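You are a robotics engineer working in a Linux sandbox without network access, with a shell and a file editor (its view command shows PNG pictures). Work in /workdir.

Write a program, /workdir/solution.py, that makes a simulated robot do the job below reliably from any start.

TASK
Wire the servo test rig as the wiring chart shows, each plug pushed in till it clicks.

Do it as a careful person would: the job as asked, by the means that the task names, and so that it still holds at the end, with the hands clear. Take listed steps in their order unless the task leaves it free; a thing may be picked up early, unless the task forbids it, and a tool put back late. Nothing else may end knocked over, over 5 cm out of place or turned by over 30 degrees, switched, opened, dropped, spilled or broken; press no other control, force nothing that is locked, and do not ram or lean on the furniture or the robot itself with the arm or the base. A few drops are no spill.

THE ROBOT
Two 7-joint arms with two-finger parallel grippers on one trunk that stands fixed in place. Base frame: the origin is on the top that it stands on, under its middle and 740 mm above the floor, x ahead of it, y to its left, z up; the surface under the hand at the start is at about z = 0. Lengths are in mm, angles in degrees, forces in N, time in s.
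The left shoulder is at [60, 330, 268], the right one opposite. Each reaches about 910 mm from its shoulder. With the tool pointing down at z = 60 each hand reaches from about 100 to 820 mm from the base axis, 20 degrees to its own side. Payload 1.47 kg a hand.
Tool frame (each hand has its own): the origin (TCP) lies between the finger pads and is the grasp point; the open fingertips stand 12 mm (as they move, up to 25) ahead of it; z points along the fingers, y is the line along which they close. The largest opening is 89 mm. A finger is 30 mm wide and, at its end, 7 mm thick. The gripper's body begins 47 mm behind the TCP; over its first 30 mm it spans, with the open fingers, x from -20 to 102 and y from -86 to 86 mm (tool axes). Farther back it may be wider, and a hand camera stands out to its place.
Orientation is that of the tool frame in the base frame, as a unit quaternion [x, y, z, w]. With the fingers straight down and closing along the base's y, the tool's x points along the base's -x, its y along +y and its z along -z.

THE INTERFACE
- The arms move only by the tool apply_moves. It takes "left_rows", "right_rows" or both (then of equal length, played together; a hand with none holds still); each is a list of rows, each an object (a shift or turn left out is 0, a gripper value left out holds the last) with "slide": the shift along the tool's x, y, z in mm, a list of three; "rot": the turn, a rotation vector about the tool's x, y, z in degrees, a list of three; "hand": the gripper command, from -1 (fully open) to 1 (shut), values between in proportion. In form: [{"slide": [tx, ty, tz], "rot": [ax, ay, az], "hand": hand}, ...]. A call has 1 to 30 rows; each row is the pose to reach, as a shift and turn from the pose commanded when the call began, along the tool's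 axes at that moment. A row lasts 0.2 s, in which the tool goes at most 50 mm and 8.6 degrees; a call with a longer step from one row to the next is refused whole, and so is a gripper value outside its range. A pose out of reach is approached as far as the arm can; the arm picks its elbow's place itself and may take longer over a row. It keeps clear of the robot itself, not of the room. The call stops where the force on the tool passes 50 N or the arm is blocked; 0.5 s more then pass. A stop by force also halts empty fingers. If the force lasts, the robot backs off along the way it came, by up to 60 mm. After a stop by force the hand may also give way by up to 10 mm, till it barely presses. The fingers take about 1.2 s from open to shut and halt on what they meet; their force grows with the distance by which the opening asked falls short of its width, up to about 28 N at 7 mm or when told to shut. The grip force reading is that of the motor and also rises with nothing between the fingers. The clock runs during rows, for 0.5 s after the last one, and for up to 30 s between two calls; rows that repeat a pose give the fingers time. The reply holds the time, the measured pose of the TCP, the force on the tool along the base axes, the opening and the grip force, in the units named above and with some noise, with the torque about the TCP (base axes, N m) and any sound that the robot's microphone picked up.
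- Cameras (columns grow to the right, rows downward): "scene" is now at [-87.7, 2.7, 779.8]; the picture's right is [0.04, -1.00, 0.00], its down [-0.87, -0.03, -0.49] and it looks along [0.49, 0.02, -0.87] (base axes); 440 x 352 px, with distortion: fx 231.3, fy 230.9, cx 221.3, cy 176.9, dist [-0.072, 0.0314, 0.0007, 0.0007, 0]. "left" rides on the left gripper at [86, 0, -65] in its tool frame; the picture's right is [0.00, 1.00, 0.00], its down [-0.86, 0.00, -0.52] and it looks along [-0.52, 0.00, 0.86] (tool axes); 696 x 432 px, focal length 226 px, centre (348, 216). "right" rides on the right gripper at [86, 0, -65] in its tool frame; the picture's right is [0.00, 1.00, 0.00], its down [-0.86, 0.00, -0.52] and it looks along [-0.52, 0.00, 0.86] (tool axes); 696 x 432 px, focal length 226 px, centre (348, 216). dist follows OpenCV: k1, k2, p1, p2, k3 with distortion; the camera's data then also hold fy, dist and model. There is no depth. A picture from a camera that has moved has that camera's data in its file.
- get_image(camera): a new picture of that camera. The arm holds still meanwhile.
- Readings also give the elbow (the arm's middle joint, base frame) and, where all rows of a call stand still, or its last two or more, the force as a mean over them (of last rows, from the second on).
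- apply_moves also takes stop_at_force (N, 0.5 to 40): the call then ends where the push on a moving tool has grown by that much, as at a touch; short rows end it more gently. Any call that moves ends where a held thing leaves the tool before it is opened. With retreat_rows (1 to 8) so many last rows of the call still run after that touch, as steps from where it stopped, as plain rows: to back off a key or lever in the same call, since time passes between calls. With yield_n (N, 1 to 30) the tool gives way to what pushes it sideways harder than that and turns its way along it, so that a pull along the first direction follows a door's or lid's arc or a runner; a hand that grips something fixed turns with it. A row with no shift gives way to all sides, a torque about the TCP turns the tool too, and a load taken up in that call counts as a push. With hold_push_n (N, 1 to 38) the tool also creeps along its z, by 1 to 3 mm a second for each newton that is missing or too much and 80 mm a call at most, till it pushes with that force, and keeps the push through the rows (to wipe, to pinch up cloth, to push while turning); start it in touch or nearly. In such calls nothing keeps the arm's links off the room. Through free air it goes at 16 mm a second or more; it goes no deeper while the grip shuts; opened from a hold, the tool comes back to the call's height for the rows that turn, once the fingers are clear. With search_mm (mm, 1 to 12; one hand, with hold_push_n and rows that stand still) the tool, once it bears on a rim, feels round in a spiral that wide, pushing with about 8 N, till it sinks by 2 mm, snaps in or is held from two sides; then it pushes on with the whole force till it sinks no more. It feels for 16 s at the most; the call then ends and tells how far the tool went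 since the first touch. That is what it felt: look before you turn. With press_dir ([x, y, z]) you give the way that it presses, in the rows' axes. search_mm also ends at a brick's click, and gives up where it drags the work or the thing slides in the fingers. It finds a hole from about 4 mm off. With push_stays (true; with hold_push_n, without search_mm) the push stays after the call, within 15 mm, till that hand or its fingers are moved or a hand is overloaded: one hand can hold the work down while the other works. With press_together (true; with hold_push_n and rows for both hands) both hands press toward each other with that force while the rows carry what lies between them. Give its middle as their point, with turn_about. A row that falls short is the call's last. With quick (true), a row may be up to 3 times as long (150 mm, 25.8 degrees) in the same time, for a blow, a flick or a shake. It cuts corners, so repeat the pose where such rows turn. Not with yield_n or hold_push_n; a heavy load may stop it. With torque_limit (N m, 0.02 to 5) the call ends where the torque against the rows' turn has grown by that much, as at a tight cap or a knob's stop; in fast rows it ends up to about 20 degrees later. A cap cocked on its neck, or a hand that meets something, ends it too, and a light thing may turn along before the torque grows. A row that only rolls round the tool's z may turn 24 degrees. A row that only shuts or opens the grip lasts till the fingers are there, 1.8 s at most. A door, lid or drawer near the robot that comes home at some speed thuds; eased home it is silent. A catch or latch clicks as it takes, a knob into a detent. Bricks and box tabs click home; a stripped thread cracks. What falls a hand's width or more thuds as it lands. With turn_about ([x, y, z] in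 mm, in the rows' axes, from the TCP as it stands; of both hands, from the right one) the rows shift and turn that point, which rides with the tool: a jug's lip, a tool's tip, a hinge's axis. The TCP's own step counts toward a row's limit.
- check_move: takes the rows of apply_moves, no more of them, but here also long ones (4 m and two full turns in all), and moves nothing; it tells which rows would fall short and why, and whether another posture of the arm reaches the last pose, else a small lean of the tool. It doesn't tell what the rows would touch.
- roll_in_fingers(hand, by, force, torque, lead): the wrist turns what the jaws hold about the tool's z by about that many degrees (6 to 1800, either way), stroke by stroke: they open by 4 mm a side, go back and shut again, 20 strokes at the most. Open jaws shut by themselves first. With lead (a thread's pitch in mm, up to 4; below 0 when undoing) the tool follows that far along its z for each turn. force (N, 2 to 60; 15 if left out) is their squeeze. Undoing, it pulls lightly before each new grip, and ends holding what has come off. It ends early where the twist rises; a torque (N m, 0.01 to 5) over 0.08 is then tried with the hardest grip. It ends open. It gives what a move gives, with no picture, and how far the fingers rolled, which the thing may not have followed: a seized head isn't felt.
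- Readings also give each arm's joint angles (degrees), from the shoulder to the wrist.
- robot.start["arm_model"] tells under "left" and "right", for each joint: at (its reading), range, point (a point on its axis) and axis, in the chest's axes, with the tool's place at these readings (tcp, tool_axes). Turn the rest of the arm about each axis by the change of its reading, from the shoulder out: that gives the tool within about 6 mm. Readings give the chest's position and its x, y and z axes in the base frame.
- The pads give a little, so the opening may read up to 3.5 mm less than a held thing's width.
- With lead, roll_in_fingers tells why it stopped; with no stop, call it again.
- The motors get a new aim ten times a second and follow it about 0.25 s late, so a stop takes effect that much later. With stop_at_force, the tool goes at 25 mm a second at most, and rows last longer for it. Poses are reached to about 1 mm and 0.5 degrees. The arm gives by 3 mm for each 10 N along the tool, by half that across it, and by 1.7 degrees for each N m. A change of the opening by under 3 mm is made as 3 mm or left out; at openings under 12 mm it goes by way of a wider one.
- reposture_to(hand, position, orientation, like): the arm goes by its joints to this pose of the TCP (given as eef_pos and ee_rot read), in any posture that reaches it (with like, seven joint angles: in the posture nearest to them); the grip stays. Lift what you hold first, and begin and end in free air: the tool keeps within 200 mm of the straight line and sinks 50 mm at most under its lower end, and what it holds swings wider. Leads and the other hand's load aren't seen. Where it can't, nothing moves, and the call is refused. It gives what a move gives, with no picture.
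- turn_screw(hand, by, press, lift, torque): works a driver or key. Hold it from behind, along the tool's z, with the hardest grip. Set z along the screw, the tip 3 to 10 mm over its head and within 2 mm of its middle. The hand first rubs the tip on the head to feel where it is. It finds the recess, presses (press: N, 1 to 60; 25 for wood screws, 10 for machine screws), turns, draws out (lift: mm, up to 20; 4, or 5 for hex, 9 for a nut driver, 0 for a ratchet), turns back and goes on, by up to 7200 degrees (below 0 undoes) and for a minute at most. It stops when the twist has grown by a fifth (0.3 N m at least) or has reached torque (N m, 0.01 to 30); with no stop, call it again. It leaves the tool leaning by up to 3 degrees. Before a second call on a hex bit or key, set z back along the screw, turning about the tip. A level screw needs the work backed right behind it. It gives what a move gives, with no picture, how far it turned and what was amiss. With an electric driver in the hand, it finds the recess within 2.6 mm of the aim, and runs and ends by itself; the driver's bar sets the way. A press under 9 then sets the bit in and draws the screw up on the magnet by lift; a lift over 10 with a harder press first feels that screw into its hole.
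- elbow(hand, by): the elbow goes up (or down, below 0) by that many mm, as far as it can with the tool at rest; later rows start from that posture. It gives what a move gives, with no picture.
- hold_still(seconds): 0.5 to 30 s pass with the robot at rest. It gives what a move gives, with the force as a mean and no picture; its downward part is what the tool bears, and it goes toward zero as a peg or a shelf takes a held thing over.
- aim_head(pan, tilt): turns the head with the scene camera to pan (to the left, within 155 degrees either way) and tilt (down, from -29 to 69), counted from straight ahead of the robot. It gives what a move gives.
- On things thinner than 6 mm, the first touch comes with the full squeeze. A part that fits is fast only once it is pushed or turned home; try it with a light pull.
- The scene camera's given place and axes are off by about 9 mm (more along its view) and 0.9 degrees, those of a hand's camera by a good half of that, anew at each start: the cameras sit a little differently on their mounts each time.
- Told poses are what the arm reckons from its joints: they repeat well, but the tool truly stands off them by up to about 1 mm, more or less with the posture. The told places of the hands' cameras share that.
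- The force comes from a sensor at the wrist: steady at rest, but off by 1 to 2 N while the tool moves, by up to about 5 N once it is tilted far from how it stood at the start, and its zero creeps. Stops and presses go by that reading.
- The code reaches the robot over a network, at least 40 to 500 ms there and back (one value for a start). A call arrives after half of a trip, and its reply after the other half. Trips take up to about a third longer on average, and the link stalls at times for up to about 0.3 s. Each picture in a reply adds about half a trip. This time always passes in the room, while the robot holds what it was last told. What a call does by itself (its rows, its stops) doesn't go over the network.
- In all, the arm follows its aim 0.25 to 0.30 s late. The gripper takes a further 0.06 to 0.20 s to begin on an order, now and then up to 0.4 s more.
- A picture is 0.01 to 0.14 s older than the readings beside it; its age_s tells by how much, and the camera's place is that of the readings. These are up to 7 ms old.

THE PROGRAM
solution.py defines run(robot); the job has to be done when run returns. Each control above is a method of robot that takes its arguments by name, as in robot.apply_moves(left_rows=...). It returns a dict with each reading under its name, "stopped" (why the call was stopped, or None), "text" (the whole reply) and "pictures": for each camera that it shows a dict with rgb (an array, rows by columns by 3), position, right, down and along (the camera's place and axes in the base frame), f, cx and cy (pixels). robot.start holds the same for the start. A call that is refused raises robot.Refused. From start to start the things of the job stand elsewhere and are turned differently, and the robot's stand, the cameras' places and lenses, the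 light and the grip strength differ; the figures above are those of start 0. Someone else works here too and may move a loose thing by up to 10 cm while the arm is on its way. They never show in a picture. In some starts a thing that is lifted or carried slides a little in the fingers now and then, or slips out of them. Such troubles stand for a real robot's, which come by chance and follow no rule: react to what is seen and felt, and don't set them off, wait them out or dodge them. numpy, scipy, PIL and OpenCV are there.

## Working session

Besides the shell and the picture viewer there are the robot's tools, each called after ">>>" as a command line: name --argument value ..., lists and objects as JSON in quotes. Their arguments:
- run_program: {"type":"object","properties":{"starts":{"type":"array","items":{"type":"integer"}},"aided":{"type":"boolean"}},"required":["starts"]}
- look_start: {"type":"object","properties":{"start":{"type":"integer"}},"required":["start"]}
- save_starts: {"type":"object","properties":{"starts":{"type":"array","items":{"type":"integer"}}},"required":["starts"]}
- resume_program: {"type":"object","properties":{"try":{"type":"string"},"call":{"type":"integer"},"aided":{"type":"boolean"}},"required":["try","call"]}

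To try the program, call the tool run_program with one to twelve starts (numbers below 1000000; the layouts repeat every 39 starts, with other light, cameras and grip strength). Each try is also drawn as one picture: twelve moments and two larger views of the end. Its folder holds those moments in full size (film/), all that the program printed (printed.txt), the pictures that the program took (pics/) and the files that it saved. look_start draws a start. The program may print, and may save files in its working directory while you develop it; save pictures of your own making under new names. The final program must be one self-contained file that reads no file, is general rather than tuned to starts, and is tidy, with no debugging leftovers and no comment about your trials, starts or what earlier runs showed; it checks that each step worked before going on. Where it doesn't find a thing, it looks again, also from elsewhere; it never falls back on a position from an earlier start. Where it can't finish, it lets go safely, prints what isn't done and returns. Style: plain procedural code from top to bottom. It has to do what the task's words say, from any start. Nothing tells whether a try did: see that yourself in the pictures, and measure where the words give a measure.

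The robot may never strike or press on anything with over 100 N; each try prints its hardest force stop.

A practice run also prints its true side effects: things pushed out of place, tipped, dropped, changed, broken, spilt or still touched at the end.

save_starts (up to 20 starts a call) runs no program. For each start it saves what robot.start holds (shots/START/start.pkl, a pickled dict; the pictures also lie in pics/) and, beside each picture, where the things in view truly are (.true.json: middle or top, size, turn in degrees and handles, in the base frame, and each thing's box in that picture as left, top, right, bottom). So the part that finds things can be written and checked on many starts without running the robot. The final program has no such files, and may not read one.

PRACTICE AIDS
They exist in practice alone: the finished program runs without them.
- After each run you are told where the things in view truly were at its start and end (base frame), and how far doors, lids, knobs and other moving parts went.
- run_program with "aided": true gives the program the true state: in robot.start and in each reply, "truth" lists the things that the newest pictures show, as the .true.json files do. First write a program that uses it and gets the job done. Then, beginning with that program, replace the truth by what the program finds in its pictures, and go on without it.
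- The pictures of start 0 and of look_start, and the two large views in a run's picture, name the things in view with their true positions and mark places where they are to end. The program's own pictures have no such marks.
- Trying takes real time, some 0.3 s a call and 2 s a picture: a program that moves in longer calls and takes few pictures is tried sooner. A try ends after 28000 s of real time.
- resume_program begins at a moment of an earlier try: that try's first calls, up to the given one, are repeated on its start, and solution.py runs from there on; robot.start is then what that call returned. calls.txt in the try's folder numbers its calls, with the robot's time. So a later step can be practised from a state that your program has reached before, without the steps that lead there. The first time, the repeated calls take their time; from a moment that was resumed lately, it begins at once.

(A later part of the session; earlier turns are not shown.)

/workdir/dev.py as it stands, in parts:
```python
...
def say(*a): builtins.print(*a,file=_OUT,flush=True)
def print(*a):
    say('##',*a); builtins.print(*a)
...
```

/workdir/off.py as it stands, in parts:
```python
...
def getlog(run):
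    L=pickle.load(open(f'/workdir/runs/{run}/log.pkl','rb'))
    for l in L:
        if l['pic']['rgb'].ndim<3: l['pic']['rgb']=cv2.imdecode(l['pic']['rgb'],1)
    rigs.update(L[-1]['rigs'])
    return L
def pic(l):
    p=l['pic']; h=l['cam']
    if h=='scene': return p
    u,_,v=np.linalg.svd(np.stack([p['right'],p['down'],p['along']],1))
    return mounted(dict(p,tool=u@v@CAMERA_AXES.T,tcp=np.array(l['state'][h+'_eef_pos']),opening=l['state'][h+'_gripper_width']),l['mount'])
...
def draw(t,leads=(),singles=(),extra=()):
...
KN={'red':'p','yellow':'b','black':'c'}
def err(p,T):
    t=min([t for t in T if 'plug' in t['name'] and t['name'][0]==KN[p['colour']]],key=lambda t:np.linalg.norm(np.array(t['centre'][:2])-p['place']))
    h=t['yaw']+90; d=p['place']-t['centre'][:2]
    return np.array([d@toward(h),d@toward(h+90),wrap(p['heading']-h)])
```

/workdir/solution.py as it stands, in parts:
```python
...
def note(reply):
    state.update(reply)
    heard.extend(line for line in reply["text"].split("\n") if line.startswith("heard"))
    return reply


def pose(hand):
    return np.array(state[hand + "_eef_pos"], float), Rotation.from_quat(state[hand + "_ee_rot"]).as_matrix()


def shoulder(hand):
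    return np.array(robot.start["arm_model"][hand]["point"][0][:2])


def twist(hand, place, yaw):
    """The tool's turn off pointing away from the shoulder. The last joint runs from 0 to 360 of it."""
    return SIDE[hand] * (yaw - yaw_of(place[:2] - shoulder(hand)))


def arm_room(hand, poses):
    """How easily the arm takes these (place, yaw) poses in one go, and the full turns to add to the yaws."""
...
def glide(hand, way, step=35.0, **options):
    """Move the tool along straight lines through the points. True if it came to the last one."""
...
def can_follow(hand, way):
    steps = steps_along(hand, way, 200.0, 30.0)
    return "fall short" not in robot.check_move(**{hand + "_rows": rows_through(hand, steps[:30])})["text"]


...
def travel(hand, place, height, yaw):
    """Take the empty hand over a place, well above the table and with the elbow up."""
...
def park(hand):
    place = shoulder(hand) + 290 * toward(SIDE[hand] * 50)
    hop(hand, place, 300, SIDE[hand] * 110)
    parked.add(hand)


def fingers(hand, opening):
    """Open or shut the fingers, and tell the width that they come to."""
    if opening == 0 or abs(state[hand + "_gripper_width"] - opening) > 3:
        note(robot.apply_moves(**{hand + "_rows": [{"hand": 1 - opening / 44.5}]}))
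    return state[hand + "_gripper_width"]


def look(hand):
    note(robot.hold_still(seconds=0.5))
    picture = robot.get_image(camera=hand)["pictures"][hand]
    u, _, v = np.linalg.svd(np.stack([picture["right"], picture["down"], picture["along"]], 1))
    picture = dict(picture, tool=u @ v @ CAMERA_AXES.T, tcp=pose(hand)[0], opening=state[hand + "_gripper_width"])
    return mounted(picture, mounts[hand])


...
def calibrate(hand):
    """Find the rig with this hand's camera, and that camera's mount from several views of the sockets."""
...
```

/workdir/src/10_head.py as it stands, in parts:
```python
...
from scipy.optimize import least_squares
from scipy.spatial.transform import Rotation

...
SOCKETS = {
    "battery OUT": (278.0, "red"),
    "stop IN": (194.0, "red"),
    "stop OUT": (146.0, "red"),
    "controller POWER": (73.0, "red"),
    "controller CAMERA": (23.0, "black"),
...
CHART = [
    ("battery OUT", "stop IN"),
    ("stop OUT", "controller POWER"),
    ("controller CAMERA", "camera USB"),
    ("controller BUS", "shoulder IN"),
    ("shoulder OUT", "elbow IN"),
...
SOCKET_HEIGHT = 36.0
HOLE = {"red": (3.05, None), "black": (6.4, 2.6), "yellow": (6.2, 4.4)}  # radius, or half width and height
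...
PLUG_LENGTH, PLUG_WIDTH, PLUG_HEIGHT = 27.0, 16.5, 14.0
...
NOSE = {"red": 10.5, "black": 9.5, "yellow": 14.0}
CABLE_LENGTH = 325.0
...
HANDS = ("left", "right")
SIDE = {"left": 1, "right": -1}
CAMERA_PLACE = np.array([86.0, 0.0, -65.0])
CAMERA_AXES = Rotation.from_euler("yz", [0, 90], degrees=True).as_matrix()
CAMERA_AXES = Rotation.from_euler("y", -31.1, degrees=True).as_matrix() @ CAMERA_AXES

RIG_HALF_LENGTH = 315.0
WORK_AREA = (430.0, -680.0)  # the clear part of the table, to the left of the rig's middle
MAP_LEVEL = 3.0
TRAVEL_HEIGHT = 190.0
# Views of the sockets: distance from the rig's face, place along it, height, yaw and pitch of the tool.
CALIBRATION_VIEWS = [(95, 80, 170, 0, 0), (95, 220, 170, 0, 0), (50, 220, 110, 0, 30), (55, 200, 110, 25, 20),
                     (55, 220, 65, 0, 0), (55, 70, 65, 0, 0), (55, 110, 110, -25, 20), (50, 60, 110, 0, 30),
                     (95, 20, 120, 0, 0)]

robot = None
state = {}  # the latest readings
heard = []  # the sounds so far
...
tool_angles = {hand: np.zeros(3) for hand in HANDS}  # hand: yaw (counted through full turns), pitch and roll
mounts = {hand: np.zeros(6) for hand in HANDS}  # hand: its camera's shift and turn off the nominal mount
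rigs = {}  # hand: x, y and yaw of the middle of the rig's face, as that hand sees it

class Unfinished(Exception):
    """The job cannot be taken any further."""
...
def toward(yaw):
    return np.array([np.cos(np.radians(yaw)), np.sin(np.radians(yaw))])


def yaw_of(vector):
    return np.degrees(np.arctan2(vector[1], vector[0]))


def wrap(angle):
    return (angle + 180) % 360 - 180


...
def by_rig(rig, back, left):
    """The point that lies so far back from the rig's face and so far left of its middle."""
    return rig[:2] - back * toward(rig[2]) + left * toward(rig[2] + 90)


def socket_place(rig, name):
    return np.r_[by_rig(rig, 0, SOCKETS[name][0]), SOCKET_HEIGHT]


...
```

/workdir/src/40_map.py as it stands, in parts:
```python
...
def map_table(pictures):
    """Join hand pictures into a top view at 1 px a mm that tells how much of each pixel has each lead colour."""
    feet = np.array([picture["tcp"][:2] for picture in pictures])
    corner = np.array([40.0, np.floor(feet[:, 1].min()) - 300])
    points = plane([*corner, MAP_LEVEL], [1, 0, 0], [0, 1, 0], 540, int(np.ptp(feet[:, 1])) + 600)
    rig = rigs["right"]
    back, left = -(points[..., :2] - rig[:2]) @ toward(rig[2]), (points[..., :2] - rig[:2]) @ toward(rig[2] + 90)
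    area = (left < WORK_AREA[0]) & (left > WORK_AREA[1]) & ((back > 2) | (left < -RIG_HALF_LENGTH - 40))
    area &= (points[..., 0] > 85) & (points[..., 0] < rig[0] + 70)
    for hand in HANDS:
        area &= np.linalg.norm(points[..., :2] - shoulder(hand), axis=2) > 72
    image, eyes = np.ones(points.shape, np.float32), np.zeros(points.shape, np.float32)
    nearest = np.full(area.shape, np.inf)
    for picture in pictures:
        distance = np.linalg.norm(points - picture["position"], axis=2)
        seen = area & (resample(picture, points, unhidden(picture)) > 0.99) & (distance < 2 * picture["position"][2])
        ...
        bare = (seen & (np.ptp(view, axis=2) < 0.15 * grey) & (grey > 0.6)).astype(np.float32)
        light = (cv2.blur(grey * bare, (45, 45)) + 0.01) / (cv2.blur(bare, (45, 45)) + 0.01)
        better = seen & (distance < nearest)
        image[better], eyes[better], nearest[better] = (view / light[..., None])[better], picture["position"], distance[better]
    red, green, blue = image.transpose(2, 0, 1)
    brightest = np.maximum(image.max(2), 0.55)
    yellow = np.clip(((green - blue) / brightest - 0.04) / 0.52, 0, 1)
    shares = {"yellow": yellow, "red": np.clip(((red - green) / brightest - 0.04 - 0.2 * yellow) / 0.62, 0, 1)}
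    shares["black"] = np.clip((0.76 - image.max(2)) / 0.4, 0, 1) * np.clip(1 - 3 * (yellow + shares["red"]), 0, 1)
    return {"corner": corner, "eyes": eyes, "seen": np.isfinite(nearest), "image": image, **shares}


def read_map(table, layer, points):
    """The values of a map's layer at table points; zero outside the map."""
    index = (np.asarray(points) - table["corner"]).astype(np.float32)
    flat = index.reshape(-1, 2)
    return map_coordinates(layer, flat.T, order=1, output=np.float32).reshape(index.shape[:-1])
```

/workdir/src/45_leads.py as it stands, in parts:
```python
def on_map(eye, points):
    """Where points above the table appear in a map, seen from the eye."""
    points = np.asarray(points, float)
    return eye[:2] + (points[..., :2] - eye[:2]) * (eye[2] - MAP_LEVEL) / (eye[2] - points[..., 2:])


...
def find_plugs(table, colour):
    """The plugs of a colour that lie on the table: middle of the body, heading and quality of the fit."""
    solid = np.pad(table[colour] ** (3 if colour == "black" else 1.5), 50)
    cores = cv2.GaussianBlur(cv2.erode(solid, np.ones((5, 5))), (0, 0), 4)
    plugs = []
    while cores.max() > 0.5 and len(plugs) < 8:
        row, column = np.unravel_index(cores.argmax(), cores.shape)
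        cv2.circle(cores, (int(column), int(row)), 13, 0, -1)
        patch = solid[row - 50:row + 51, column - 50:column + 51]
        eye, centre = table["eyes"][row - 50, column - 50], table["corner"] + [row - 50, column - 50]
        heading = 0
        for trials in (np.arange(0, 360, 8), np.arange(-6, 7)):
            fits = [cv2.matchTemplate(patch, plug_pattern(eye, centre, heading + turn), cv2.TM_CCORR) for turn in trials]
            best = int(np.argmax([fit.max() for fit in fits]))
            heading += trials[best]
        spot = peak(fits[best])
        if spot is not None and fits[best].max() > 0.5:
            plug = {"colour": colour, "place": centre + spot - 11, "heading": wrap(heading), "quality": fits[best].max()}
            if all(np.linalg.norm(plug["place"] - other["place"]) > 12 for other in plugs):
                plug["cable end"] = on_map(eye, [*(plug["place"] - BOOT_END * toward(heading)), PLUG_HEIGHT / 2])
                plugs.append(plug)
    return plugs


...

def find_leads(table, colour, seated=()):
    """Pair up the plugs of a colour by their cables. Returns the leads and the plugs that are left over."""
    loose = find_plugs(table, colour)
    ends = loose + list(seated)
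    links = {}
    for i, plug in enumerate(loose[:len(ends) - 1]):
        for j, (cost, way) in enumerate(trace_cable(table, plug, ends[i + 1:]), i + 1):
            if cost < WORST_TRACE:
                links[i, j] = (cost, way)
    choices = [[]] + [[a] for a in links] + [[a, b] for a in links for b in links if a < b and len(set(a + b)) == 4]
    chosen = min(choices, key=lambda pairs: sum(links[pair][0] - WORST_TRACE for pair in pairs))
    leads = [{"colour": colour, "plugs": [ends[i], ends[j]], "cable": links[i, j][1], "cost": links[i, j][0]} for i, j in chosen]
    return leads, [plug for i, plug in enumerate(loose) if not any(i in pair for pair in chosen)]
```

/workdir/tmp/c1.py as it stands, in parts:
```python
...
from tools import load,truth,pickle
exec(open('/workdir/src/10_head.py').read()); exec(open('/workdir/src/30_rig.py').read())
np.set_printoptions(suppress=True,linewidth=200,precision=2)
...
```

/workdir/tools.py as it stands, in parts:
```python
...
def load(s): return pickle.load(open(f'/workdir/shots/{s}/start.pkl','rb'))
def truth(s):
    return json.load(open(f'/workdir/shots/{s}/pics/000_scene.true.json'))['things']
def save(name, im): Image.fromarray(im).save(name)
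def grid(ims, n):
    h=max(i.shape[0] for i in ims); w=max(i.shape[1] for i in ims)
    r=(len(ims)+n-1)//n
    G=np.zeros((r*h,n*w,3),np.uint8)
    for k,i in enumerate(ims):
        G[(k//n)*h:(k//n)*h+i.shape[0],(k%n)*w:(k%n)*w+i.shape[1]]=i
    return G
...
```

```bash
cd /workdir && python3 - <<'E'
import re
p='src/10_head.py'; s=open(p).read()
s=s.replace('''CAMERA_AXES = Rotation.from_euler("yz", [0, 90], degrees=True).as_matrix()
CAMERA_AXES = Rotation.from_euler("y", -31.1, degrees=True).as_matrix() @ CAMERA_AXES
''','''CAMERA_AXES = Rotation.from_euler("zy", [90, -31.1], degrees=True).as_matrix()
''')
s=s.replace('''from scipy.spatial.transform''','''from scipy.spatial.distance import cdist
from scipy.spatial.transform''')
s=s.replace('''TRAVEL_HEIGHT = 190.0
''','''TRAVEL_HEIGHT = 190.0
HOVER_HEIGHT = 110.0
CARRY_HEIGHT = 85.0
GRASP_HEIGHT = 27.0  # of the tool on a plug that lies on the table
GRASP_BACK = 4.5  # from the middle of the plug's body
SURVEY = (-530, -300, -100, 90, 280)  # the views of the table, to the left of the rig's middle
HOMES = (240, 20, -230, -480, -600)  # where each line's lead can wait without being in the way of an earlier one
''')
s=s.replace('''rigs = {}  # hand''','''seated = set()  # the sockets whose plug has clicked home
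rigs = {}  # hand''')
s=s.replace('''def socket_place(rig, name):''','''def from_rig(rig, points):
    """How far back from the rig's face and how far left of its middle the points lie."""
    offset = np.asarray(points)[..., :2] - rig[:2]
    return -offset @ toward(rig[2]), offset @ toward(rig[2] + 90)


def socket_place(rig, name):''')
open(p,'w').write(s)
p='src/40_map.py'; s=open(p).read()
s=s.replace('''    back, left = -(points[..., :2] - rig[:2]) @ toward(rig[2]), (points[..., :2] - rig[:2]) @ toward(rig[2] + 90)
''','''    back, left = from_rig(rig, points)
''')
open(p,'w').write(s)
p='src/45_leads.py'; s=open(p).read()
s=s.replace('''def find_leads(table, colour, seated=()):
    """Pair up the plugs of a colour by their cables. Returns the leads and the plugs that are left over."""
    loose = find_plugs(table, colour)
    ends = loose + list(seated)''','''def bend(cable):
    """How far a cable turns to the left along its way."""
    return wrap(np.diff(yaw_of(np.diff(cable, axis=0).T))).sum()


def find_leads(table, colour, fixed_ends=()):
    """Pair up the plugs of a colour by their cables. Returns the leads and the plugs that are left over.

    A loose lead runs from its left plug to its right one, a half plugged one from its loose plug on.
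    """
    loose = find_plugs(table, colour)
    ends = loose + list(fixed_ends)''')
s=s.replace('''    return leads, [plug''','''    for lead in leads:
        if "socket" not in lead["plugs"][1] and bend(lead["cable"][14:-14]) < 0:
            lead.update(plugs=lead["plugs"][::-1], cable=lead["cable"][::-1])
    return leads, [plug''')
s=s.rstrip('\n')+'''


def outline(lead):
    plugs = [plug["place"] + along * toward(plug["heading"])
             for plug in lead["plugs"] if "place" in plug for along in range(-20, 30, 5)]
    return np.vstack([lead["cable"], plugs])


def left_of(lead):
    return from_rig(rigs["right"], outline(lead).mean(0))[1]


def view(left):
    """A picture of the table at this place along the rig."""
    hand = "left" if by_rig(rigs["right"], 0, left)[1] > 0 else "right"
    place = by_rig(rigs[hand], 205, left)
    away = place - shoulder(hand)
    place[0] += max(0, np.sqrt(max(0, 215 ** 2 - away[1] ** 2)) - away[0])
    travel(hand, place, TRAVEL_HEIGHT, SIDE[hand] * max(0, 10 - twist(hand, place, 0)))
    fingers(hand, 89)
    return look(hand)


def table_maps(left=None):
    """Fresh maps: of the part of the table where something is expected, then of all of it from changing places."""
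    if left is not None:
        yield map_table([view(left)])
    for shift in (0, 60, -50):
        stations = SURVEY[::-1] if "right" in parked else SURVEY
        yield map_table([view(station + shift) for station in stations])


def find_loose_leads(lines):
    """The leads for these lines of the chart, none of them plugged yet. Of two alike the left one comes first."""
    colours = [SOCKETS[CHART[line][0]][1] for line in lines]
    for table in table_maps():
        found = {colour: sorted(find_leads(table, colour)[0], key=left_of) for colour in set(colours)}
        if all(len(found[colour]) == colours.count(colour) for colour in found):
            return {line: found[colour].pop() for line, colour in zip(lines, colours)}
    raise Unfinished("the loose leads cannot all be made out")


'''
open(p,'w').write(s)
E
cat > src/50_handle.py <<'E'
# ---------------------------------------------------------------- handling the leads


def rig_clearance(place, yaw):
    """The gap between the rig and the gripper's body when the fingers are down on the table."""
    corners = [place + ahead * toward(yaw) + side * half * toward(yaw + 90)
               for ahead, half in ((20, 62), (20, 30), (-20, 62), (-105, 45)) for side in (-1, 1)]
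    back, left = from_rig(rigs["right"], corners)
    return np.maximum(back, abs(left) - RIG_HALF_LENGTH).min()


def lower(hand, place, yaw, height):
    """Bring the open fingers down to the table, unless they meet something on the way."""
    return (glide(hand, [[*place, 85, yaw]])
            and glide(hand, [[*place, height, yaw]], step=20, stop_at_force=6))


def rise(hand, height=HOVER_HEIGHT):
    glide(hand, [[*pose(hand)[0][:2], height, *tool_angles[hand]]])


def rest_shape(apex, heading):
    """Points and directions along a relaxed lead, 5 mm apart, from the nose of its left plug to that of the right."""
    directions = heading + 270 + np.clip(np.arange(-42, 43) * 7.2, -90, 90)
    points = np.cumsum(5 * toward(directions).T, axis=0)
    return points - points[42] + apex, directions


def free_spot(home, obstacles):
    """Apex and heading for a lead near its home, clear of the obstacles and easy to reach."""
    rig, spots = rigs["right"], []
    for left in home + np.arange(-75, 76, 15):
        for back in range(150, 260, 20):
            for heading in (-20, -10, 0, 10):
                apex = by_rig(rig, back, left)
                points = rest_shape(apex, heading)[0]
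                margins = [cdist(points, obstacles).min(), from_rig(rig, points)[1].min() - WORK_AREA[1] + 15,
                           WORK_AREA[0] - from_rig(rig, points)[1].max() - 15]
                margins += [rig_clearance(points[end], heading) + 20 for end in (5, -6)]
                margins += [np.linalg.norm(apex - shoulder(hand)) - 170 for hand in HANDS]
                spots.append((min(40, *margins) - abs(left - home) / 10 - abs(heading) / 10 - abs(back - 200) / 50, apex, heading))
    return max(spots, key=lambda spot: spot[0])[1:]


def pinch(hand, colour, place, yaw):
    """Take the cable that runs through the place along yaw between the fingertips."""
    if not (travel(hand, place, HOVER_HEIGHT, yaw) and can_follow(hand, [[*place, 26, yaw]])):
        return False
    fingers(hand, 20)
    table = map_table([look(hand)])
    offsets = np.arange(-8, 8.1, 0.5)
    patch = place + offsets[:, None, None] * toward(yaw + 90) + np.arange(-6, 7, 2)[:, None] * toward(yaw)
    profile = np.convolve(read_map(table, table[colour], patch).mean(1), np.ones(5) / 5, "same")
    if profile.max() < 0.4:
        return False
    place = place + offsets[profile.argmax()] * toward(yaw + 90)
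    if lower(hand, place, yaw, 25.5) and 0.6 < fingers(hand, 0) < 4:
        return True
    fingers(hand, 20)
    rise(hand)
    return False


def move_lead(lead, home, obstacles, skip):
    """Lift a loose lead by the middle of its cable and lay it out again near its home."""
    apex, heading = free_spot(home, obstacles)
    points, directions = rest_shape(apex, heading)
    cable, options = lead["cable"], []
    for off in range(-14, 15, 2):
        index = len(cable) // 2 + off
        place, along = cable[index], yaw_of(cable[index + 2] - cable[index - 2])
        goal, turn = points[42 + off], wrap(directions[42 + off] - along)
        for hand in HANDS:
            for yaw in (along, wrap(along + 180)):
                room, turns = arm_room(hand, [(place, yaw), (goal, yaw + turn)])
                score = min(room, 15) + min(cdist([place], obstacles).min(), 26) + min(rig_clearance(place, yaw) - 5, 0) - abs(off) * 0.8
                options.append((score, hand, off, place, yaw + turns, goal, turn))
    score, hand, off, place, yaw, goal, turn = sorted(options, key=lambda option: -option[0])[skip]
    say('move_lead', lead["colour"], score, hand, off, place, yaw, goal, turn, heading)
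    if not pinch(hand, lead["colour"], place, yaw):
        return False
    hang = 190 + 5 * abs(off)
    forward = toward(heading - turn)
    start = goal + (hang - 40) * toward(heading)
    lifted = place + 50 * forward
    lifted[0] = max(lifted[0], 220)
    way = [[*place, 60, yaw], [*lifted, hang + 90, yaw], [*start, hang + 90, yaw + turn]]
    laid = glide(hand, way, step=25) and state[hand + "_gripper_width"] > 0.6
    if laid:
        note(robot.hold_still(seconds=1.5))
        way = [[*start, hang + 20, yaw + turn], [*(goal + 30 * toward(heading)), 70, yaw + turn], [*goal, 29, yaw + turn]]
        laid = glide(hand, way, step=20)
    fingers(hand, 20)
    rise(hand, TRAVEL_HEIGHT)
    return laid


def grasp(hand, plug, yaw):
    """Take a plug from above by its sides, after a close look at it. Returns the grip's width, or 0."""
    if not travel(hand, plug["place"] - GRASP_BACK * toward(yaw), HOVER_HEIGHT, yaw):
        return 0
    fingers(hand, 28)
    close = [other for other in find_plugs(map_table([look(hand)]), plug["colour"])
             if np.linalg.norm(other["place"] - plug["place"]) < 12 and abs(wrap(other["heading"] - yaw)) < 25]
    if not close:
        return 0
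    yaw += wrap(close[0]["heading"] - yaw)
    if lower(hand, close[0]["place"] - GRASP_BACK * toward(yaw), yaw, GRASP_HEIGHT) and 12 < fingers(hand, 0) < 18.6:
        return state[hand + "_gripper_width"]
    fingers(hand, 28)
    rise(hand)
    return 0


def holds_plug(hand):
    return state[hand + "_gripper_width"] > 12


def push_in(hand, name, yaw):
    """Carry the held plug to the socket and push it in. True if it clicked home."""
    rig, (left, colour) = rigs[hand], SOCKETS[name]
    touch = PLUG_LENGTH / 2 + GRASP_BACK + NOSE[colour]
    level = SOCKET_HEIGHT + GRASP_HEIGHT - PLUG_HEIGHT / 2
    place, held_yaw = pose(hand)[0][:2], tool_angles[hand][0]
    front = by_rig(rig, touch + 28, left)
    inward = place + min(20, np.linalg.norm(front - place)) * toward(yaw_of(front - place))
    way = [[*place, 45, held_yaw], [*inward, CARRY_HEIGHT, held_yaw], [min(inward[0], front[0]), inward[1], CARRY_HEIGHT, held_yaw],
           [*front, CARRY_HEIGHT, yaw]]
    if not (glide(hand, way, step=25) and holds_plug(hand)):
        return False
    glide(hand, [[*front, level + 10, yaw], [*by_rig(rig, touch + 10, left), level, yaw], [*by_rig(rig, touch + 3, left), level, yaw]], step=20)
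    if not holds_plug(hand):
        return False
    sounds = len(heard)
    note(robot.apply_moves(**{hand + "_rows": [{}] * 5}, hold_push_n=22, search_mm=4, press_dir=[-1, 0, 0]))
    if any("snap" in sound for sound in heard[sounds:]):
        fingers(hand, 28)
        rise(hand, 130)
        return True
    glide(hand, [[*by_rig(rig, touch + 15, left), level, yaw]], step=10)
    return False


def put_down(hand, place):
    """Lay the held plug on the table and let go of it."""
    yaw = tool_angles[hand][0]
    if holds_plug(hand):
        rise(hand, CARRY_HEIGHT)
        glide(hand, [[*place, CARRY_HEIGHT, yaw]])
        glide(hand, [[*place, GRASP_HEIGHT + 3, yaw]], step=20, stop_at_force=4)
    fingers(hand, 28)
    rise(hand)


E
cat > src/60_job.py <<'E'
# ---------------------------------------------------------------- the job


def in_the_way(leads, line):
    """Whether this line's lead touches that of an earlier line, or lies where that one is to go."""
    points = outline(leads[line])
    back, left = from_rig(rigs["right"], points)
    return any(cdist(points, outline(leads[earlier])).min() < 6 or left_of(leads[line]) > left_of(leads[earlier])
               or ((back < 180) & (left > SOCKETS[CHART[earlier][1]][0] - 25)).any() for earlier in leads if earlier < line)


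def clear_ways(lines):
    """Lay aside every lead that would get in the way of an earlier one. Returns where the leads then lie."""
    leads, misses = find_loose_leads(lines), 0
    for _ in range(10):
        blocking = [line for line in lines if in_the_way(leads, line)]
        if not blocking:
            break
        line = blocking[-1]
        obstacles = np.vstack([outline(leads[other]) for other in lines if other != line])
        misses = 0 if move_lead(leads[line], HOMES[line], obstacles, misses) else misses + 1
        leads = find_loose_leads(lines)
    return leads


def find_again(lead, line):
    """The loose lead as it lies now."""
    found = find_leads(next(table_maps(left_of(lead))), lead["colour"])[0]
    found = [other for other in found if abs(left_of(other) - left_of(lead)) < 50]
    return found[0] if found else find_loose_leads(range(line, len(CHART)))[line]


def find_half_plugged(name, left, alike):
    """The lead that hangs from this socket. Its loose plug is expected near left; alike more leads of its colour are loose."""
    rig, colour = rigs["right"], SOCKETS[name][1]
    for table in table_maps(left):
        start = np.r_[by_rig(rig, 55, SOCKETS[name][0]), SOCKET_HEIGHT - 2]
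        eye = table["eyes"][tuple(np.clip(np.round(start[:2] - table["corner"]).astype(int), 0, np.array(table["seen"].shape) - 1))]
        if eye[2] == 0:
            continue
        end = {"socket": name, "heading": rig[2], "cable end": on_map(eye, start)}
        leads, singles = find_leads(table, colour, [end])
        say('tail', [(round(l["cost"]), np.round(l["plugs"][0]["place"]), "socket" in l["plugs"][1]) for l in leads], [np.round(p["place"]) for p in singles])
        for lead in leads:
            if lead["plugs"][1] is end:
                return lead
        singles = [plug for plug in singles if np.linalg.norm(plug["place"] - start[:2]) < CABLE_LENGTH + 40]
        if len(singles) == 1 and len(leads) == alike:
            return {"colour": colour, "plugs": [singles[0], end], "cable": np.array([singles[0]["cable end"], end["cable end"]])}
    raise Unfinished(f"the loose end of the lead in {name} is not to be seen")


def plug_in(plug, heading, name):
    """Take a plug from the table and plug it in, turning it from heading to the socket's direction."""
    front = by_rig(rigs["right"], 50, SOCKETS[name][0])
    options = {hand: arm_room(hand, [(plug["place"], heading), (front, 0)]) for hand in HANDS}
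    hand = max(HANDS, key=lambda hand: min(options[hand][0], 30) - np.linalg.norm(front - shoulder(hand)) / 100)
    turns = options[hand][1]
    say('plug_in', name, np.round(plug["place"]), round(heading), options, hand, 'clear', rig_clearance(plug["place"] - GRASP_BACK * toward(heading), heading))
    if not grasp(hand, plug, heading + turns):
        return
    if push_in(hand, name, rigs[hand][2] + turns):
        seated.add(name)
    else:
        put_down(hand, by_rig(rigs[hand], 100, SOCKETS[name][0]))


def wire(line, lead):
    """Plug both ends of a line's lead in, first the one that pulls the other after it."""
    names = CHART[line]
    alike = sum(SOCKETS[later[0]][1] == lead["colour"] for later in CHART[line + 1:])
    for _ in range(4):
        lead = find_again(lead, line)
        first = 0 if left_of(lead) < (SOCKETS[names[0]][0] + SOCKETS[names[1]][0]) / 2 else 1
        plug_in(lead["plugs"][first], lead["plugs"][first]["heading"], names[first])
        if names[first] in seated:
            break
    else:
        raise Unfinished(f"no plug goes into {names[first]}")
    fixed = SOCKETS[names[first]][0]
    left = np.clip(from_rig(rigs["right"], lead["plugs"][1 - first]["place"])[1], fixed - 240, fixed + 240)
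    for _ in range(4):
        plug = find_half_plugged(names[first], (2 * left + fixed) / 3, alike)["plugs"][0]
        left, middle = from_rig(rigs["right"], plug["place"])[1], (-45, 45)[first]
        plug_in(plug, middle + wrap(plug["heading"] - middle), names[1 - first])
        if names[1 - first] in seated:
            return
    raise Unfinished(f"no plug goes into {names[1 - first]}")


def run(given):
    global robot
    robot = given
    note(robot.start)
    try:
        for hand in HANDS:
            calibrate(hand)
        leads = clear_ways(range(len(CHART)))
        for line in range(len(CHART)):
            wire(line, leads[line])
    except Unfinished as reason:
        print("Stopped:", reason)
    for hand in HANDS:
        park(hand)
    missing = [name for name in SOCKETS if name not in seated]
    print("Not plugged: " + ", ".join(missing) if missing else "All ten plugs have clicked home.")
E
cat > mk.sh <<'E'
#!/bin/bash
cd /workdir; cat src/*.py $1 dev.py > solution.py; python3 -m py_compile solution.py
E
chmod +x mk.sh; ./mk.sh; python3 -c "
from scipy.spatial.transform import Rotation
print(Rotation.from_euler('zy', [90, -31.1], degrees=True).as_matrix().round(2))"
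```

```text
[[ 0.   -0.86 -0.52]
 [ 1.    0.    0.  ]
 [ 0.   -0.52  0.86]]
```

>>> run_program --starts '[2]' --aided true

```text
start 2: the program ran to its end; ended at 198 s after 135 calls; force stops 0; side effects: none; picture: runs/011_start2/film.png
truly, at the start (base frame, mm): power lead middle [240.0, -11.0, 3.0]; power plug middle [328.0, 49.0, 7.0], turned -78.0 degrees; power plug middle [345.0, -29.0, 7.0], turned -78.0 degrees; bus lead middle [292.0, 137.0, 3.0]; bus plug middle [393.0, 177.0, 7.0], turned -90.0 degrees; bus plug middle [392.0, 97.0, 7.0], turned -90.0 degrees; camera lead middle [254.0, -287.0, 3.0]; camera plug middle [355.0, -251.0, 7.0], turned -92.0 degrees; camera plug middle [351.0, -331.0, 7.0], turned -92.0 degrees; power lead middle [274.0, 333.0, 3.0]; power plug middle [381.0, 330.0, 7.0], turned -114.0 degrees; power plug middle [349.0, 257.0, 7.0], turned -114.0 degrees; bus lead middle [288.0, -140.0, 3.0]; bus plug middle [389.0, -100.0, 7.0], turned -91.0 degrees; bus plug middle [389.0, -180.0, 7.0], turned -91.0 degrees; wiring chart middle [625.0, 0.0, 133.0], turned -90.0 degrees
truly, at the end (base frame, mm): power lead middle [240.0, -11.0, 3.0]; power plug middle [328.0, 49.0, 7.0], turned -78.0 degrees; power plug middle [345.0, -29.0, 7.0], turned -78.0 degrees; bus lead middle [292.0, 137.0, 3.0]; bus plug middle [393.0, 177.0, 7.0], turned -90.0 degrees; bus plug middle [392.0, 97.0, 7.0], turned -90.0 degrees; camera lead middle [254.0, -287.0, 3.0]; camera plug middle [355.0, -251.0, 7.0], turned -92.0 degrees; camera plug middle [351.0, -331.0, 7.0], turned -92.0 degrees; power lead middle [274.0, 333.0, 3.0]; power plug middle [381.0, 330.0, 7.0], turned -114.0 degrees; power plug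 middle [349.0, 257.0, 7.0], turned -114.0 degrees; bus lead middle [288.0, -140.0, 3.0]; bus plug middle [389.0, -100.0, 7.0], turned -91.0 degrees; bus plug middle [389.0, -180.0, 7.0], turned -91.0 degrees; spare wheel middle [360.0, -770.0, 13.0], turned 40.0 degrees
Stopped: the loose leads cannot all be made out
Not plugged: battery OUT, stop IN, stop OUT, controller POWER, controller CAMERA, controller BUS, camera USB, shoulder IN, shoulder OUT, elbow IN
```

```bash
cd /workdir && sed -n '78,140p' runs/011_start2/log.txt | cut -c1-220; cat > tmp/v2.py <<'E'
exec(open('/workdir/off.py').read())
L=getlog(sys.argv[1]); print(rigs)
ims=[]
for a in sys.argv[2:]:
    i,j=map(int,(a+'-'+a).split('-')[:2])
    t=map_table([pic(l) for l in L[i:j+1]])
    leads=[];singles=[]
    for c in HOLE:
        x,y=find_leads(t,c); leads+=x; singles+=y
    print(a,[(l['colour'],round(l['cost'])) for l in leads],[(p['colour'],p['place'],round(p['heading']),round(float(p['quality']),2)) for p in singles])
    im=draw(t,leads,singles)[60:]
    if im.shape[1]>1300: im=im[:,150:-150]
    ims.append(im)
tools.save('tmp/v2.png',tools.grid(ims,1 if max(i.shape[1] for i in ims)>700 else 2))
E
python3 tmp/v2.py 011_start2 20-24 25-29
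```

```text
107 look<view<table_maps<find_loose_leads PIC 28 right
108 reposture<hop<travel<view r 237.2 -470.8 190.3 yaw -63 F 0.3 0.1 -0.1 w 88.9 0.0 j -23 -14 -144 t 153.9 
109 glide<hop<travel<view r 237.3 -470.4 189.8 yaw -48 F 0.3 0.3 0.2 w 88.9 0.0 j -18 -18 -156 t 155.6 
111 look<view<table_maps<find_loose_leads PIC 29 right
112 reposture<hop<travel<view r 237.3 -580.6 190.0 yaw -79 F 0.0 -0.4 -0.2 w 88.9 0.0 j -37 -17 -146 t 162.3 
113 glide<hop<travel<view r 237.7 -580.5 189.5 yaw -64 F 0.1 0.0 0.3 w 88.9 0.0 j -33 -20 -160 t 163.9 
115 look<view<table_maps<find_loose_leads PIC 30 right
116 reposture<hop<travel<view r 273.4 -350.0 190.0 yaw -30 F 0.2 -0.2 0.1 w 88.9 0.0 j 11 -14 -142 t 167.6 
117 glide<hop<travel<view r 274.6 -350.5 190.0 yaw -15 F 0.2 -0.2 0.1 w 88.9 0.0 j 15 -18 -155 t 169.3 
119 look<view<table_maps<find_loose_leads PIC 31 right
120 reposture<hop<travel<view r 237.3 -150.1 190.1 yaw 0 F 0.1 -0.3 0.0 w 88.9 0.0 j 46 0 -134 t 172.7 
122 look<view<table_maps<find_loose_leads PIC 32 right
123 reposture<hop<park<travel r 242.0 -351.5 244.9 yaw -59 F 0.1 -0.1 0.1 w 88.9 0.1 j -5 -2 -126 t 176.5 
124 reposture<hop<park<travel r 246.4 -553.1 300.0 yaw -110 F 0.1 0.0 0.5 w 88.9 0.0 j -47 -2 -118 t 178.6 
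125 reposture<hop<travel<view l 243.3 380.7 263.4 yaw 76 F 0.2 -0.1 0.1 w 88.9 0.1 j -13 -1 -118 t 180.2 
126 reposture<hop<travel<view l 240.5 209.9 227.2 yaw 26 F -0.1 -0.1 -0.2 w 88.9 0.0 j 34 -1 -120 t 182.2 
127 reposture<hop<travel<view l 237.7 39.0 189.9 yaw 0 F 0.2 0.0 -0.1 w 88.9 0.1 j 66 -6 -119 t 183.9 
129 look<view<table_maps<find_loose_leads PIC 33 left
130 reposture<hop<travel<view l 250.2 230.7 189.7 yaw 0 F 0.3 -0.2 -0.2 w 88.9 0.0 j 40 -12 -143 t 187.4 
132 look<view<table_maps<find_loose_leads PIC 34 left
## Stopped: the loose leads cannot all be made out
133 reposture<hop<park l 248.7 391.5 245.2 yaw 66 F 0.2 0.1 -0.2 w 88.9 0.1 j -16 -2 -129 t 195.0 
134 reposture<hop<park l 246.2 552.4 300.3 yaw 109 F 0.0 -0.2 -0.4 w 88.9 0.0 j -47 -2 -119 t 196.8 
135 reposture<hop<park r 246.7 -552.3 299.7 yaw -110 F 0.2 -0.2 0.3 w 88.9 0.1 j -47 -2 -118 t 197.9 
## Not plugged: battery OUT, stop IN, stop OUT, controller POWER, controller CAMERA, controller BUS, camera USB, shoulder IN, shoulder OUT, elbow IN
{'left': array([442.7,   0.1,   0. ]), 'right': array([442.2,  -0.3,   0. ])}
20-24 [('red', 2), ('red', 2), ('yellow', 2), ('yellow', 2)] []
25-29 [('red', 2), ('red', 2), ('yellow', 2), ('yellow', 3)] [('black', array([ 350.9, -331.3]), -1, 0.76)]
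```

View /workdir/tmp/v2.png

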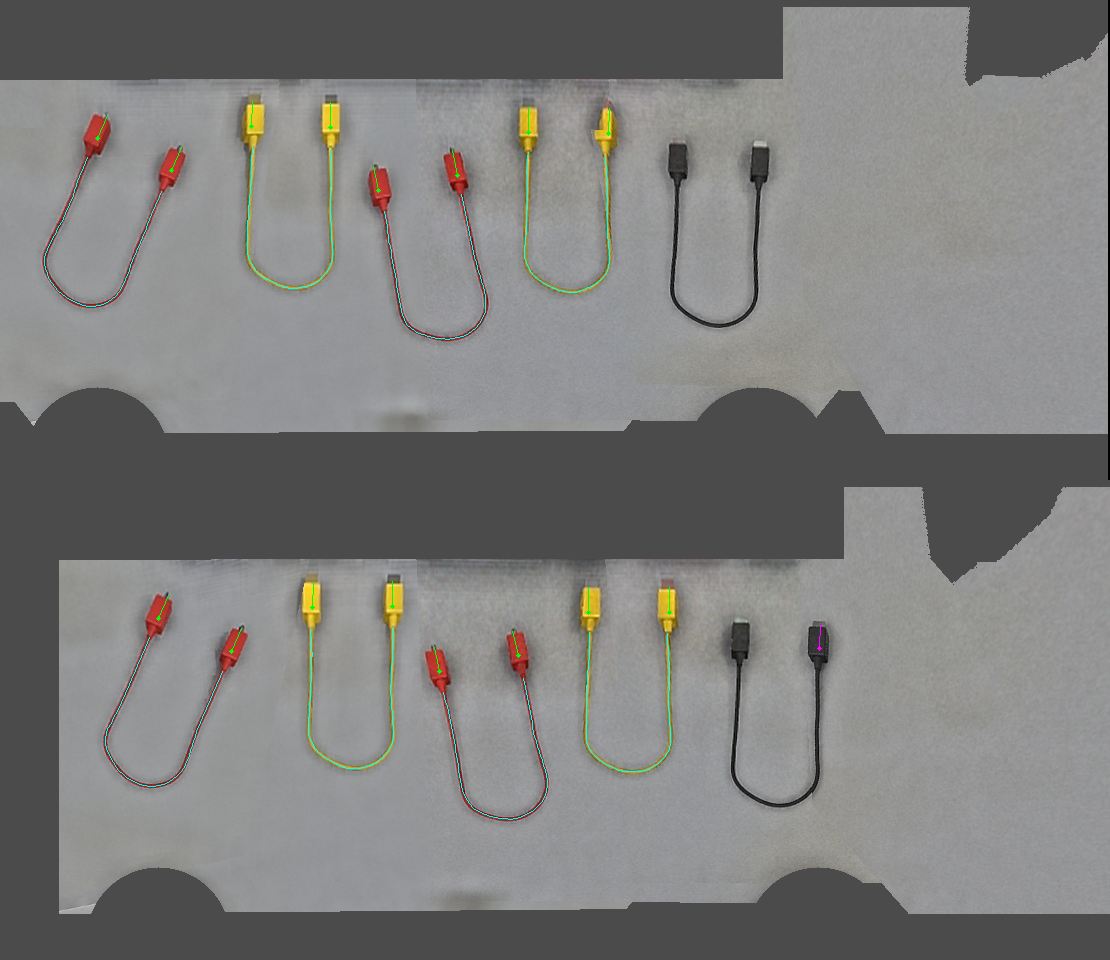

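```bash
cd /workdir && cat > tmp/v3.py <<'E'
exec(open('/workdir/off.py').read())
for s in range(39):
    st=tools.load(s); T=tools.truth(s)
    y0=round([t for t in T if t['name']=='wiring chart'][0]['centre'][1]/50)*50
    rigs['right']=np.array([442,y0,0.])
    p=st['pictures']['right']
    u,_,v=np.linalg.svd(np.stack([p['right'],p['down'],p['along']],1))
    p=dict(p,tool=u@v@CAMERA_AXES.T,tcp=np.array(st['right_eef_pos']),opening=89)
    for k in ('position','right','down','along'): p[k]=np.array(p[k])
    t=map_table([p])
    out=[]
    for q in T:
        if 'plug' in q['name']:
            c=on_map(p['position'],[*q['centre'][:2],14])
            g=c+np.mgrid[-10:11,-10:11].reshape(2,-1).T
            if read_map(t,t['seen'].astype(np.float32),g).min()<1: continue
            col={v:k for k,v in KN.items()}[q['name'][0]]
            if col=='black':
                im=cv2.blur(t['image'].max(2),(7,7)); out.append('K%.2f'%read_map(t,im,g).min())
            else:
                im=cv2.blur(t[col],(7,7)); out.append(col[0]+'%.2f'%read_map(t,im,g).max())
    m=t['image'].max(2); sat=np.ptp(t['image'],axis=2)
    sh=cv2.dilate(m,np.ones((9,9)))
    mask=t['seen']&(cv2.erode(t['seen'].astype(np.uint8),np.ones((15,15)))>0)
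    for q in T:
        if 'plug' in q['name']:
            xx,yy=np.mgrid[:m.shape[0],:m.shape[1]]; mask&=np.hypot(xx+t['corner'][0]-q['centre'][0],yy+t['corner'][1]-q['centre'][1])>35
    print(s,' '.join(out),'darkest shadow %.2f'%sh[mask].min())
L=getlog('011_start2')
t=map_table([pic(l) for l in L[20:25]])
for q in tools.truth(2):
    if q['name']=='camera plug':
        i,j=(np.array(q['centre'][:2])-t['corner']).astype(int); print((t['image'].max(2)[i-10:i+24:4,j-14:j+15:2]*100).astype(int))
E
python3 tmp/v3.py
```

```text
0 r1.00 r1.00 y1.00 K0.46 K0.41 y1.00 y1.00 darkest shadow 0.87
1 r1.00 y1.00 K0.46 K0.51 y1.00 y1.00 darkest shadow 0.91
2 r1.00 r1.00 y1.00 K0.38 K0.27 y1.00 y1.00 darkest shadow 0.85
3 r1.00 r1.00 y1.00 K0.47 K0.35 y1.00 y1.00 darkest shadow 0.90
4 r1.00 r1.00 y1.00 y1.00 K0.42 K0.32 y1.00 y1.00 darkest shadow 0.84
5 r1.00 r1.00 y1.00 K0.40 K0.31 y1.00 y1.00 darkest shadow 0.87
6 r1.00 r1.00 y1.00 y1.00 K0.33 K0.23 y1.00 y1.00 darkest shadow 0.81
7 r1.00 r1.00 y1.00 K0.46 K0.41 y1.00 y1.00 darkest shadow 0.62
8 r1.00 r1.00 K0.39 K0.39 y1.00 y1.00 darkest shadow 0.90
9 r1.00 r1.00 y1.00 K0.47 K0.36 y1.00 y1.00 darkest shadow 0.92
10 r1.00 r1.00 y1.00 K0.44 K0.49 y1.00 y1.00 darkest shadow 0.81
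11 r1.00 r1.00 K0.44 K0.42 y1.00 y1.00 darkest shadow 0.84
12 r1.00 r1.00 y1.00 K0.41 K0.34 y1.00 y1.00 darkest shadow 0.86
13 r1.00 r1.00 y1.00 K0.40 K0.41 y1.00 y1.00 darkest shadow 0.91
14 r1.00 r1.00 K0.44 K0.42 y0.90 y0.98 darkest shadow 0.84
15 r1.00 r1.00 y1.00 K0.41 K0.33 y1.00 y1.00 darkest shadow 0.83
16 r1.00 r1.00 K0.43 K0.35 y1.00 y1.00 darkest shadow 0.88
17 r1.00 r1.00 y1.00 y1.00 K0.44 K0.33 y1.00 y1.00 darkest shadow 0.89
18 r1.00 r1.00 y1.00 y1.00 K0.34 K0.29 y1.00 y1.00 darkest shadow 0.82
19 r1.00 r1.00 y1.00 K0.38 K0.28 y1.00 y0.98 darkest shadow 0.92
20 r1.00 r1.00 y1.00 K0.41 K0.31 r1.00 y1.00 y1.00 darkest shadow 0.70
21 r1.00 r1.00 y1.00 K0.39 K0.35 y1.00 y1.00 darkest shadow 0.91
22 r1.00 r1.00 y1.00 K0.39 K0.31 y1.00 y1.00 darkest shadow 0.87
23 r1.00 r1.00 y1.00 K0.45 K0.46 y1.00 y1.00 darkest shadow 0.88
24 r1.00 r1.00 y1.00 K0.39 K0.35 y1.00 y1.00 darkest shadow 0.89
25 r1.00 r1.00 y1.00 K0.43 K0.41 y1.00 y1.00 darkest shadow 0.84
26 y0.98 y0.97 darkest shadow 0.92
27 r1.00 r1.00 K0.44 K0.35 y1.00 y1.00 darkest shadow 0.88
28 r1.00 r1.00 y1.00 K0.44 K0.37 y1.00 y1.00 darkest shadow 0.85
29 r1.00 r1.00 y1.00 y1.00 K0.38 K0.29 y1.00 y1.00 darkest shadow 0.79
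30 r1.00 r1.00 y1.00 K0.41 K0.32 y1.00 y1.00 darkest shadow 0.85
31 r1.00 r1.00 y1.00 K0.45 K0.40 y1.00 y1.00 darkest shadow 0.88
32 r1.00 r1.00 y1.00 K0.38 K0.31 r1.00 y1.00 y1.00 darkest shadow 0.86
33 r1.00 r1.00 y1.00 K0.47 K0.45 y1.00 y1.00 darkest shadow 0.91
34 r1.00 r1.00 K0.44 K0.54 y1.00 y1.00 darkest shadow 0.93
35 r1.00 r1.00 y1.00 K0.33 K0.27 y1.00 y1.00 darkest shadow 0.85
36 r1.00 r1.00 y1.00 K0.44 K0.35 y1.00 y0.90 darkest shadow 0.82
37 r1.00 r1.00 K0.47 K0.43 y1.00 y1.00 darkest shadow 0.94
38 r1.00 r1.00 y0.99 K0.55 y1.00 y1.00 darkest shadow 0.89
[[ 85  77  85  32  14  16  28  38  41  32  23   7 105  85  83]
 [ 81  73  81  37  33  51  44  49  41  44  42  42  43  91  83]
 [ 77  78  79  30  29  35  36  33  34  39  39  32  49  94  77]
 [ 80  74  72  36  34  39  43  41  41  40  38  33  58  80  79]
 [ 83  77  65  58  31  39  36  39  40  39  37  33  59  83  79]
 [ 82  78  64  55  36  37  39  39  38  36  35  25  70  84  83]
 [ 78  78  78  38  33  37  41  38  39  37  40  23  91  85  86]
 [ 84  77  82  44  30  33  31  36  35  32  35  24  91  90  91]
 [ 91  80  80  78  98  92  94  92  82  78  90  84  96  93  94]]
[[ 81  84  95  11  21  29  40  42  30  19  10  36  88  89  85]
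 [ 87  87  62  26  37  41  42  41  35  36  29  48  75  83  82]
 [ 85  86  70  31  36  40  42  38  43  42  35  54  78  75  78]
 [ 81  84  49  36  40  37  39  40  40  39  36  63  77  73  74]
 [ 81  92  37  38  36  39  40  38  40  42  29  79  72  77  72]
 [ 84  97  34  34  40  40  38  39  38  42  29  76  67  72  75]
 [ 85  92  39  34  36  40  39  41  40  38  26  81  75  73  75]
 [ 84  81  32  35  33  37  39  40  39  40  35  78  79  81  85]
 [ 90  89  80  88 102  96  91  90  93  84  68  79  80  85  90]]
```

```bash
cd /workdir && python3 - <<'E'
p='src/40_map.py'; s=open(p).read()
s=s.replace('''    shares["black"] = np.clip((0.76 - image.max(2)) / 0.4, 0, 1) * np.clip(1 - 3 * (yellow + shares["red"]), 0, 1)
''','''    coloured = cv2.GaussianBlur(yellow + shares["red"], (0, 0), 1)
    shares["black"] = np.clip((0.78 - image.max(2)) / 0.3, 0, 1) * np.clip(1.5 - 4 * coloured, 0, 1)
''')
open(p,'w').write(s)
p='src/45_leads.py'; s=open(p).read()
s=s.replace('''    solid = np.pad(table[colour] ** (3 if colour == "black" else 1.5), 50)
''','''    solid = np.pad(np.clip((cv2.GaussianBlur(table[colour], (0, 0), 0.8) - 0.4) / 0.4, 0, 1), 50)
''')
open(p,'w').write(s)
E
cat > regress.py <<'E'
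exec(open('/workdir/off.py').read())
import collections
E=collections.defaultdict(list)
for run in sys.argv[1:]:
    L=getlog(run)
    for i,l in enumerate(L):
        if l['cam']=='scene' or 'calibrate' in l['tag'] or not l['rigs'].get('right') is not None or l['truth'] is None: continue
        p=pic(l); t=map_table([p]); T=[q for q in l['truth'] if 'plug' in q['name']]
        kind='close' if p['tcp'][2]<150 else 'far'
        found=[q for c in HOLE for q in find_plugs(t,c)]
        for q in found:
            try: e=err(q,T)
            except ValueError: e=np.array([99,99,0])
            if np.hypot(*e[:2])>7 or abs(e[2])>12: print(run,i,kind,'FALSE',q['colour'],q['place'],round(q['heading']),round(float(q['quality']),2),e)
            elif kind=='far' or np.linalg.norm(q['place']-p['tcp'][:2])<20: E[kind,q['colour']].append([*e,q['quality']])
        for q in T:
            if q['centre'][2]>20: continue
            g=np.array(q['centre'][:2])+np.mgrid[-28:29:4,-28:29:4].reshape(2,-1).T
            if read_map(t,t['seen'].astype(np.float32),g).min()<1: continue
            if not any(np.linalg.norm(f['place']-q['centre'][:2])<7 for f in found): print(run,i,kind,'MISSED',q['name'],q['centre'],q['foot_top_z'])
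np.set_printoptions(precision=2)
for k in sorted(E):
    a=np.array(E[k]); print(k,len(a),'mean',a.mean(0),'sd',a.std(0),'min',a.min(0),'max',a.max(0))
E
python3 regress.py 010_start22 010_start15 010_start31 011_start2
```

```text
010_start22 20 far FALSE black [ 397.4 -143.6] 165 0.72 [ -0.5  -0.7 178. ]
010_start22 20 far FALSE black [ 379.3 -221.4] 165 0.75 [  0.4  -0.3 178. ]
010_start22 22 far FALSE black [ 370.8 -218.3] 141 0.69 [ -8.6   0.8 154. ]
010_start22 22 far FALSE black [ 391.  -135.3] 168 0.54 [  -8.6    5.9 -179. ]
010_start15 20 far FALSE black [ 371.4 -361. ] -173 0.76 [   0.3   -1.  -179. ]
010_start15 25 close FALSE red [319.2 -85.2] 129 0.51 [ -1.9   6.6 155. ]
010_start31 22 far FALSE red [348.1  37. ] 16 0.58 [-12.6  -0.8   1. ]
010_start31 23 far FALSE black [ 309.6 -194. ] -22 0.68 [ -0.5   2.  -18. ]
010_start31 23 far FALSE yellow [ 387.2 -118.1] 144 0.58 [-11.    0.8 150. ]
011_start2 20 far FALSE black [ 351.7 -331.1] 177 0.75 [  0.7  -0.1 179. ]
011_start2 22 far FALSE yellow [390.8 176.4] -178 0.78 [  -2.2   -0.6 -178. ]
011_start2 26 far FALSE red [371.2 334.1] -22 0.63 [-10.6  -0.3   2. ]
011_start2 27 far FALSE black [ 351.7 -323.7] -9 0.59 [ 0.4  7.3 -7. ]
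011_start2 33 far FALSE yellow [ 377.9 -180.2] 147 0.59 [-11.1  -0.4 148. ]
('far', 'black') 23 mean [-0.53 -0.23 -0.26  0.82] sd [0.7  0.53 0.9  0.07] min [-3.11 -1.13 -2.    0.56] max [0.37 0.9  2.   0.9 ]
('far', 'red') 59 mean [ 0.06 -0.13  0.02  0.82] sd [0.69 1.02 1.23 0.07] min [-2.41 -5.5  -2.    0.57] max [1.61 2.14 3.   0.87]
('far', 'yellow') 57 mean [-1.72 -0.19  0.02  0.81] sd [1.17 0.69 1.46 0.05] min [-6.84 -1.28 -3.    0.59] max [0.62 1.34 4.   0.86]
```

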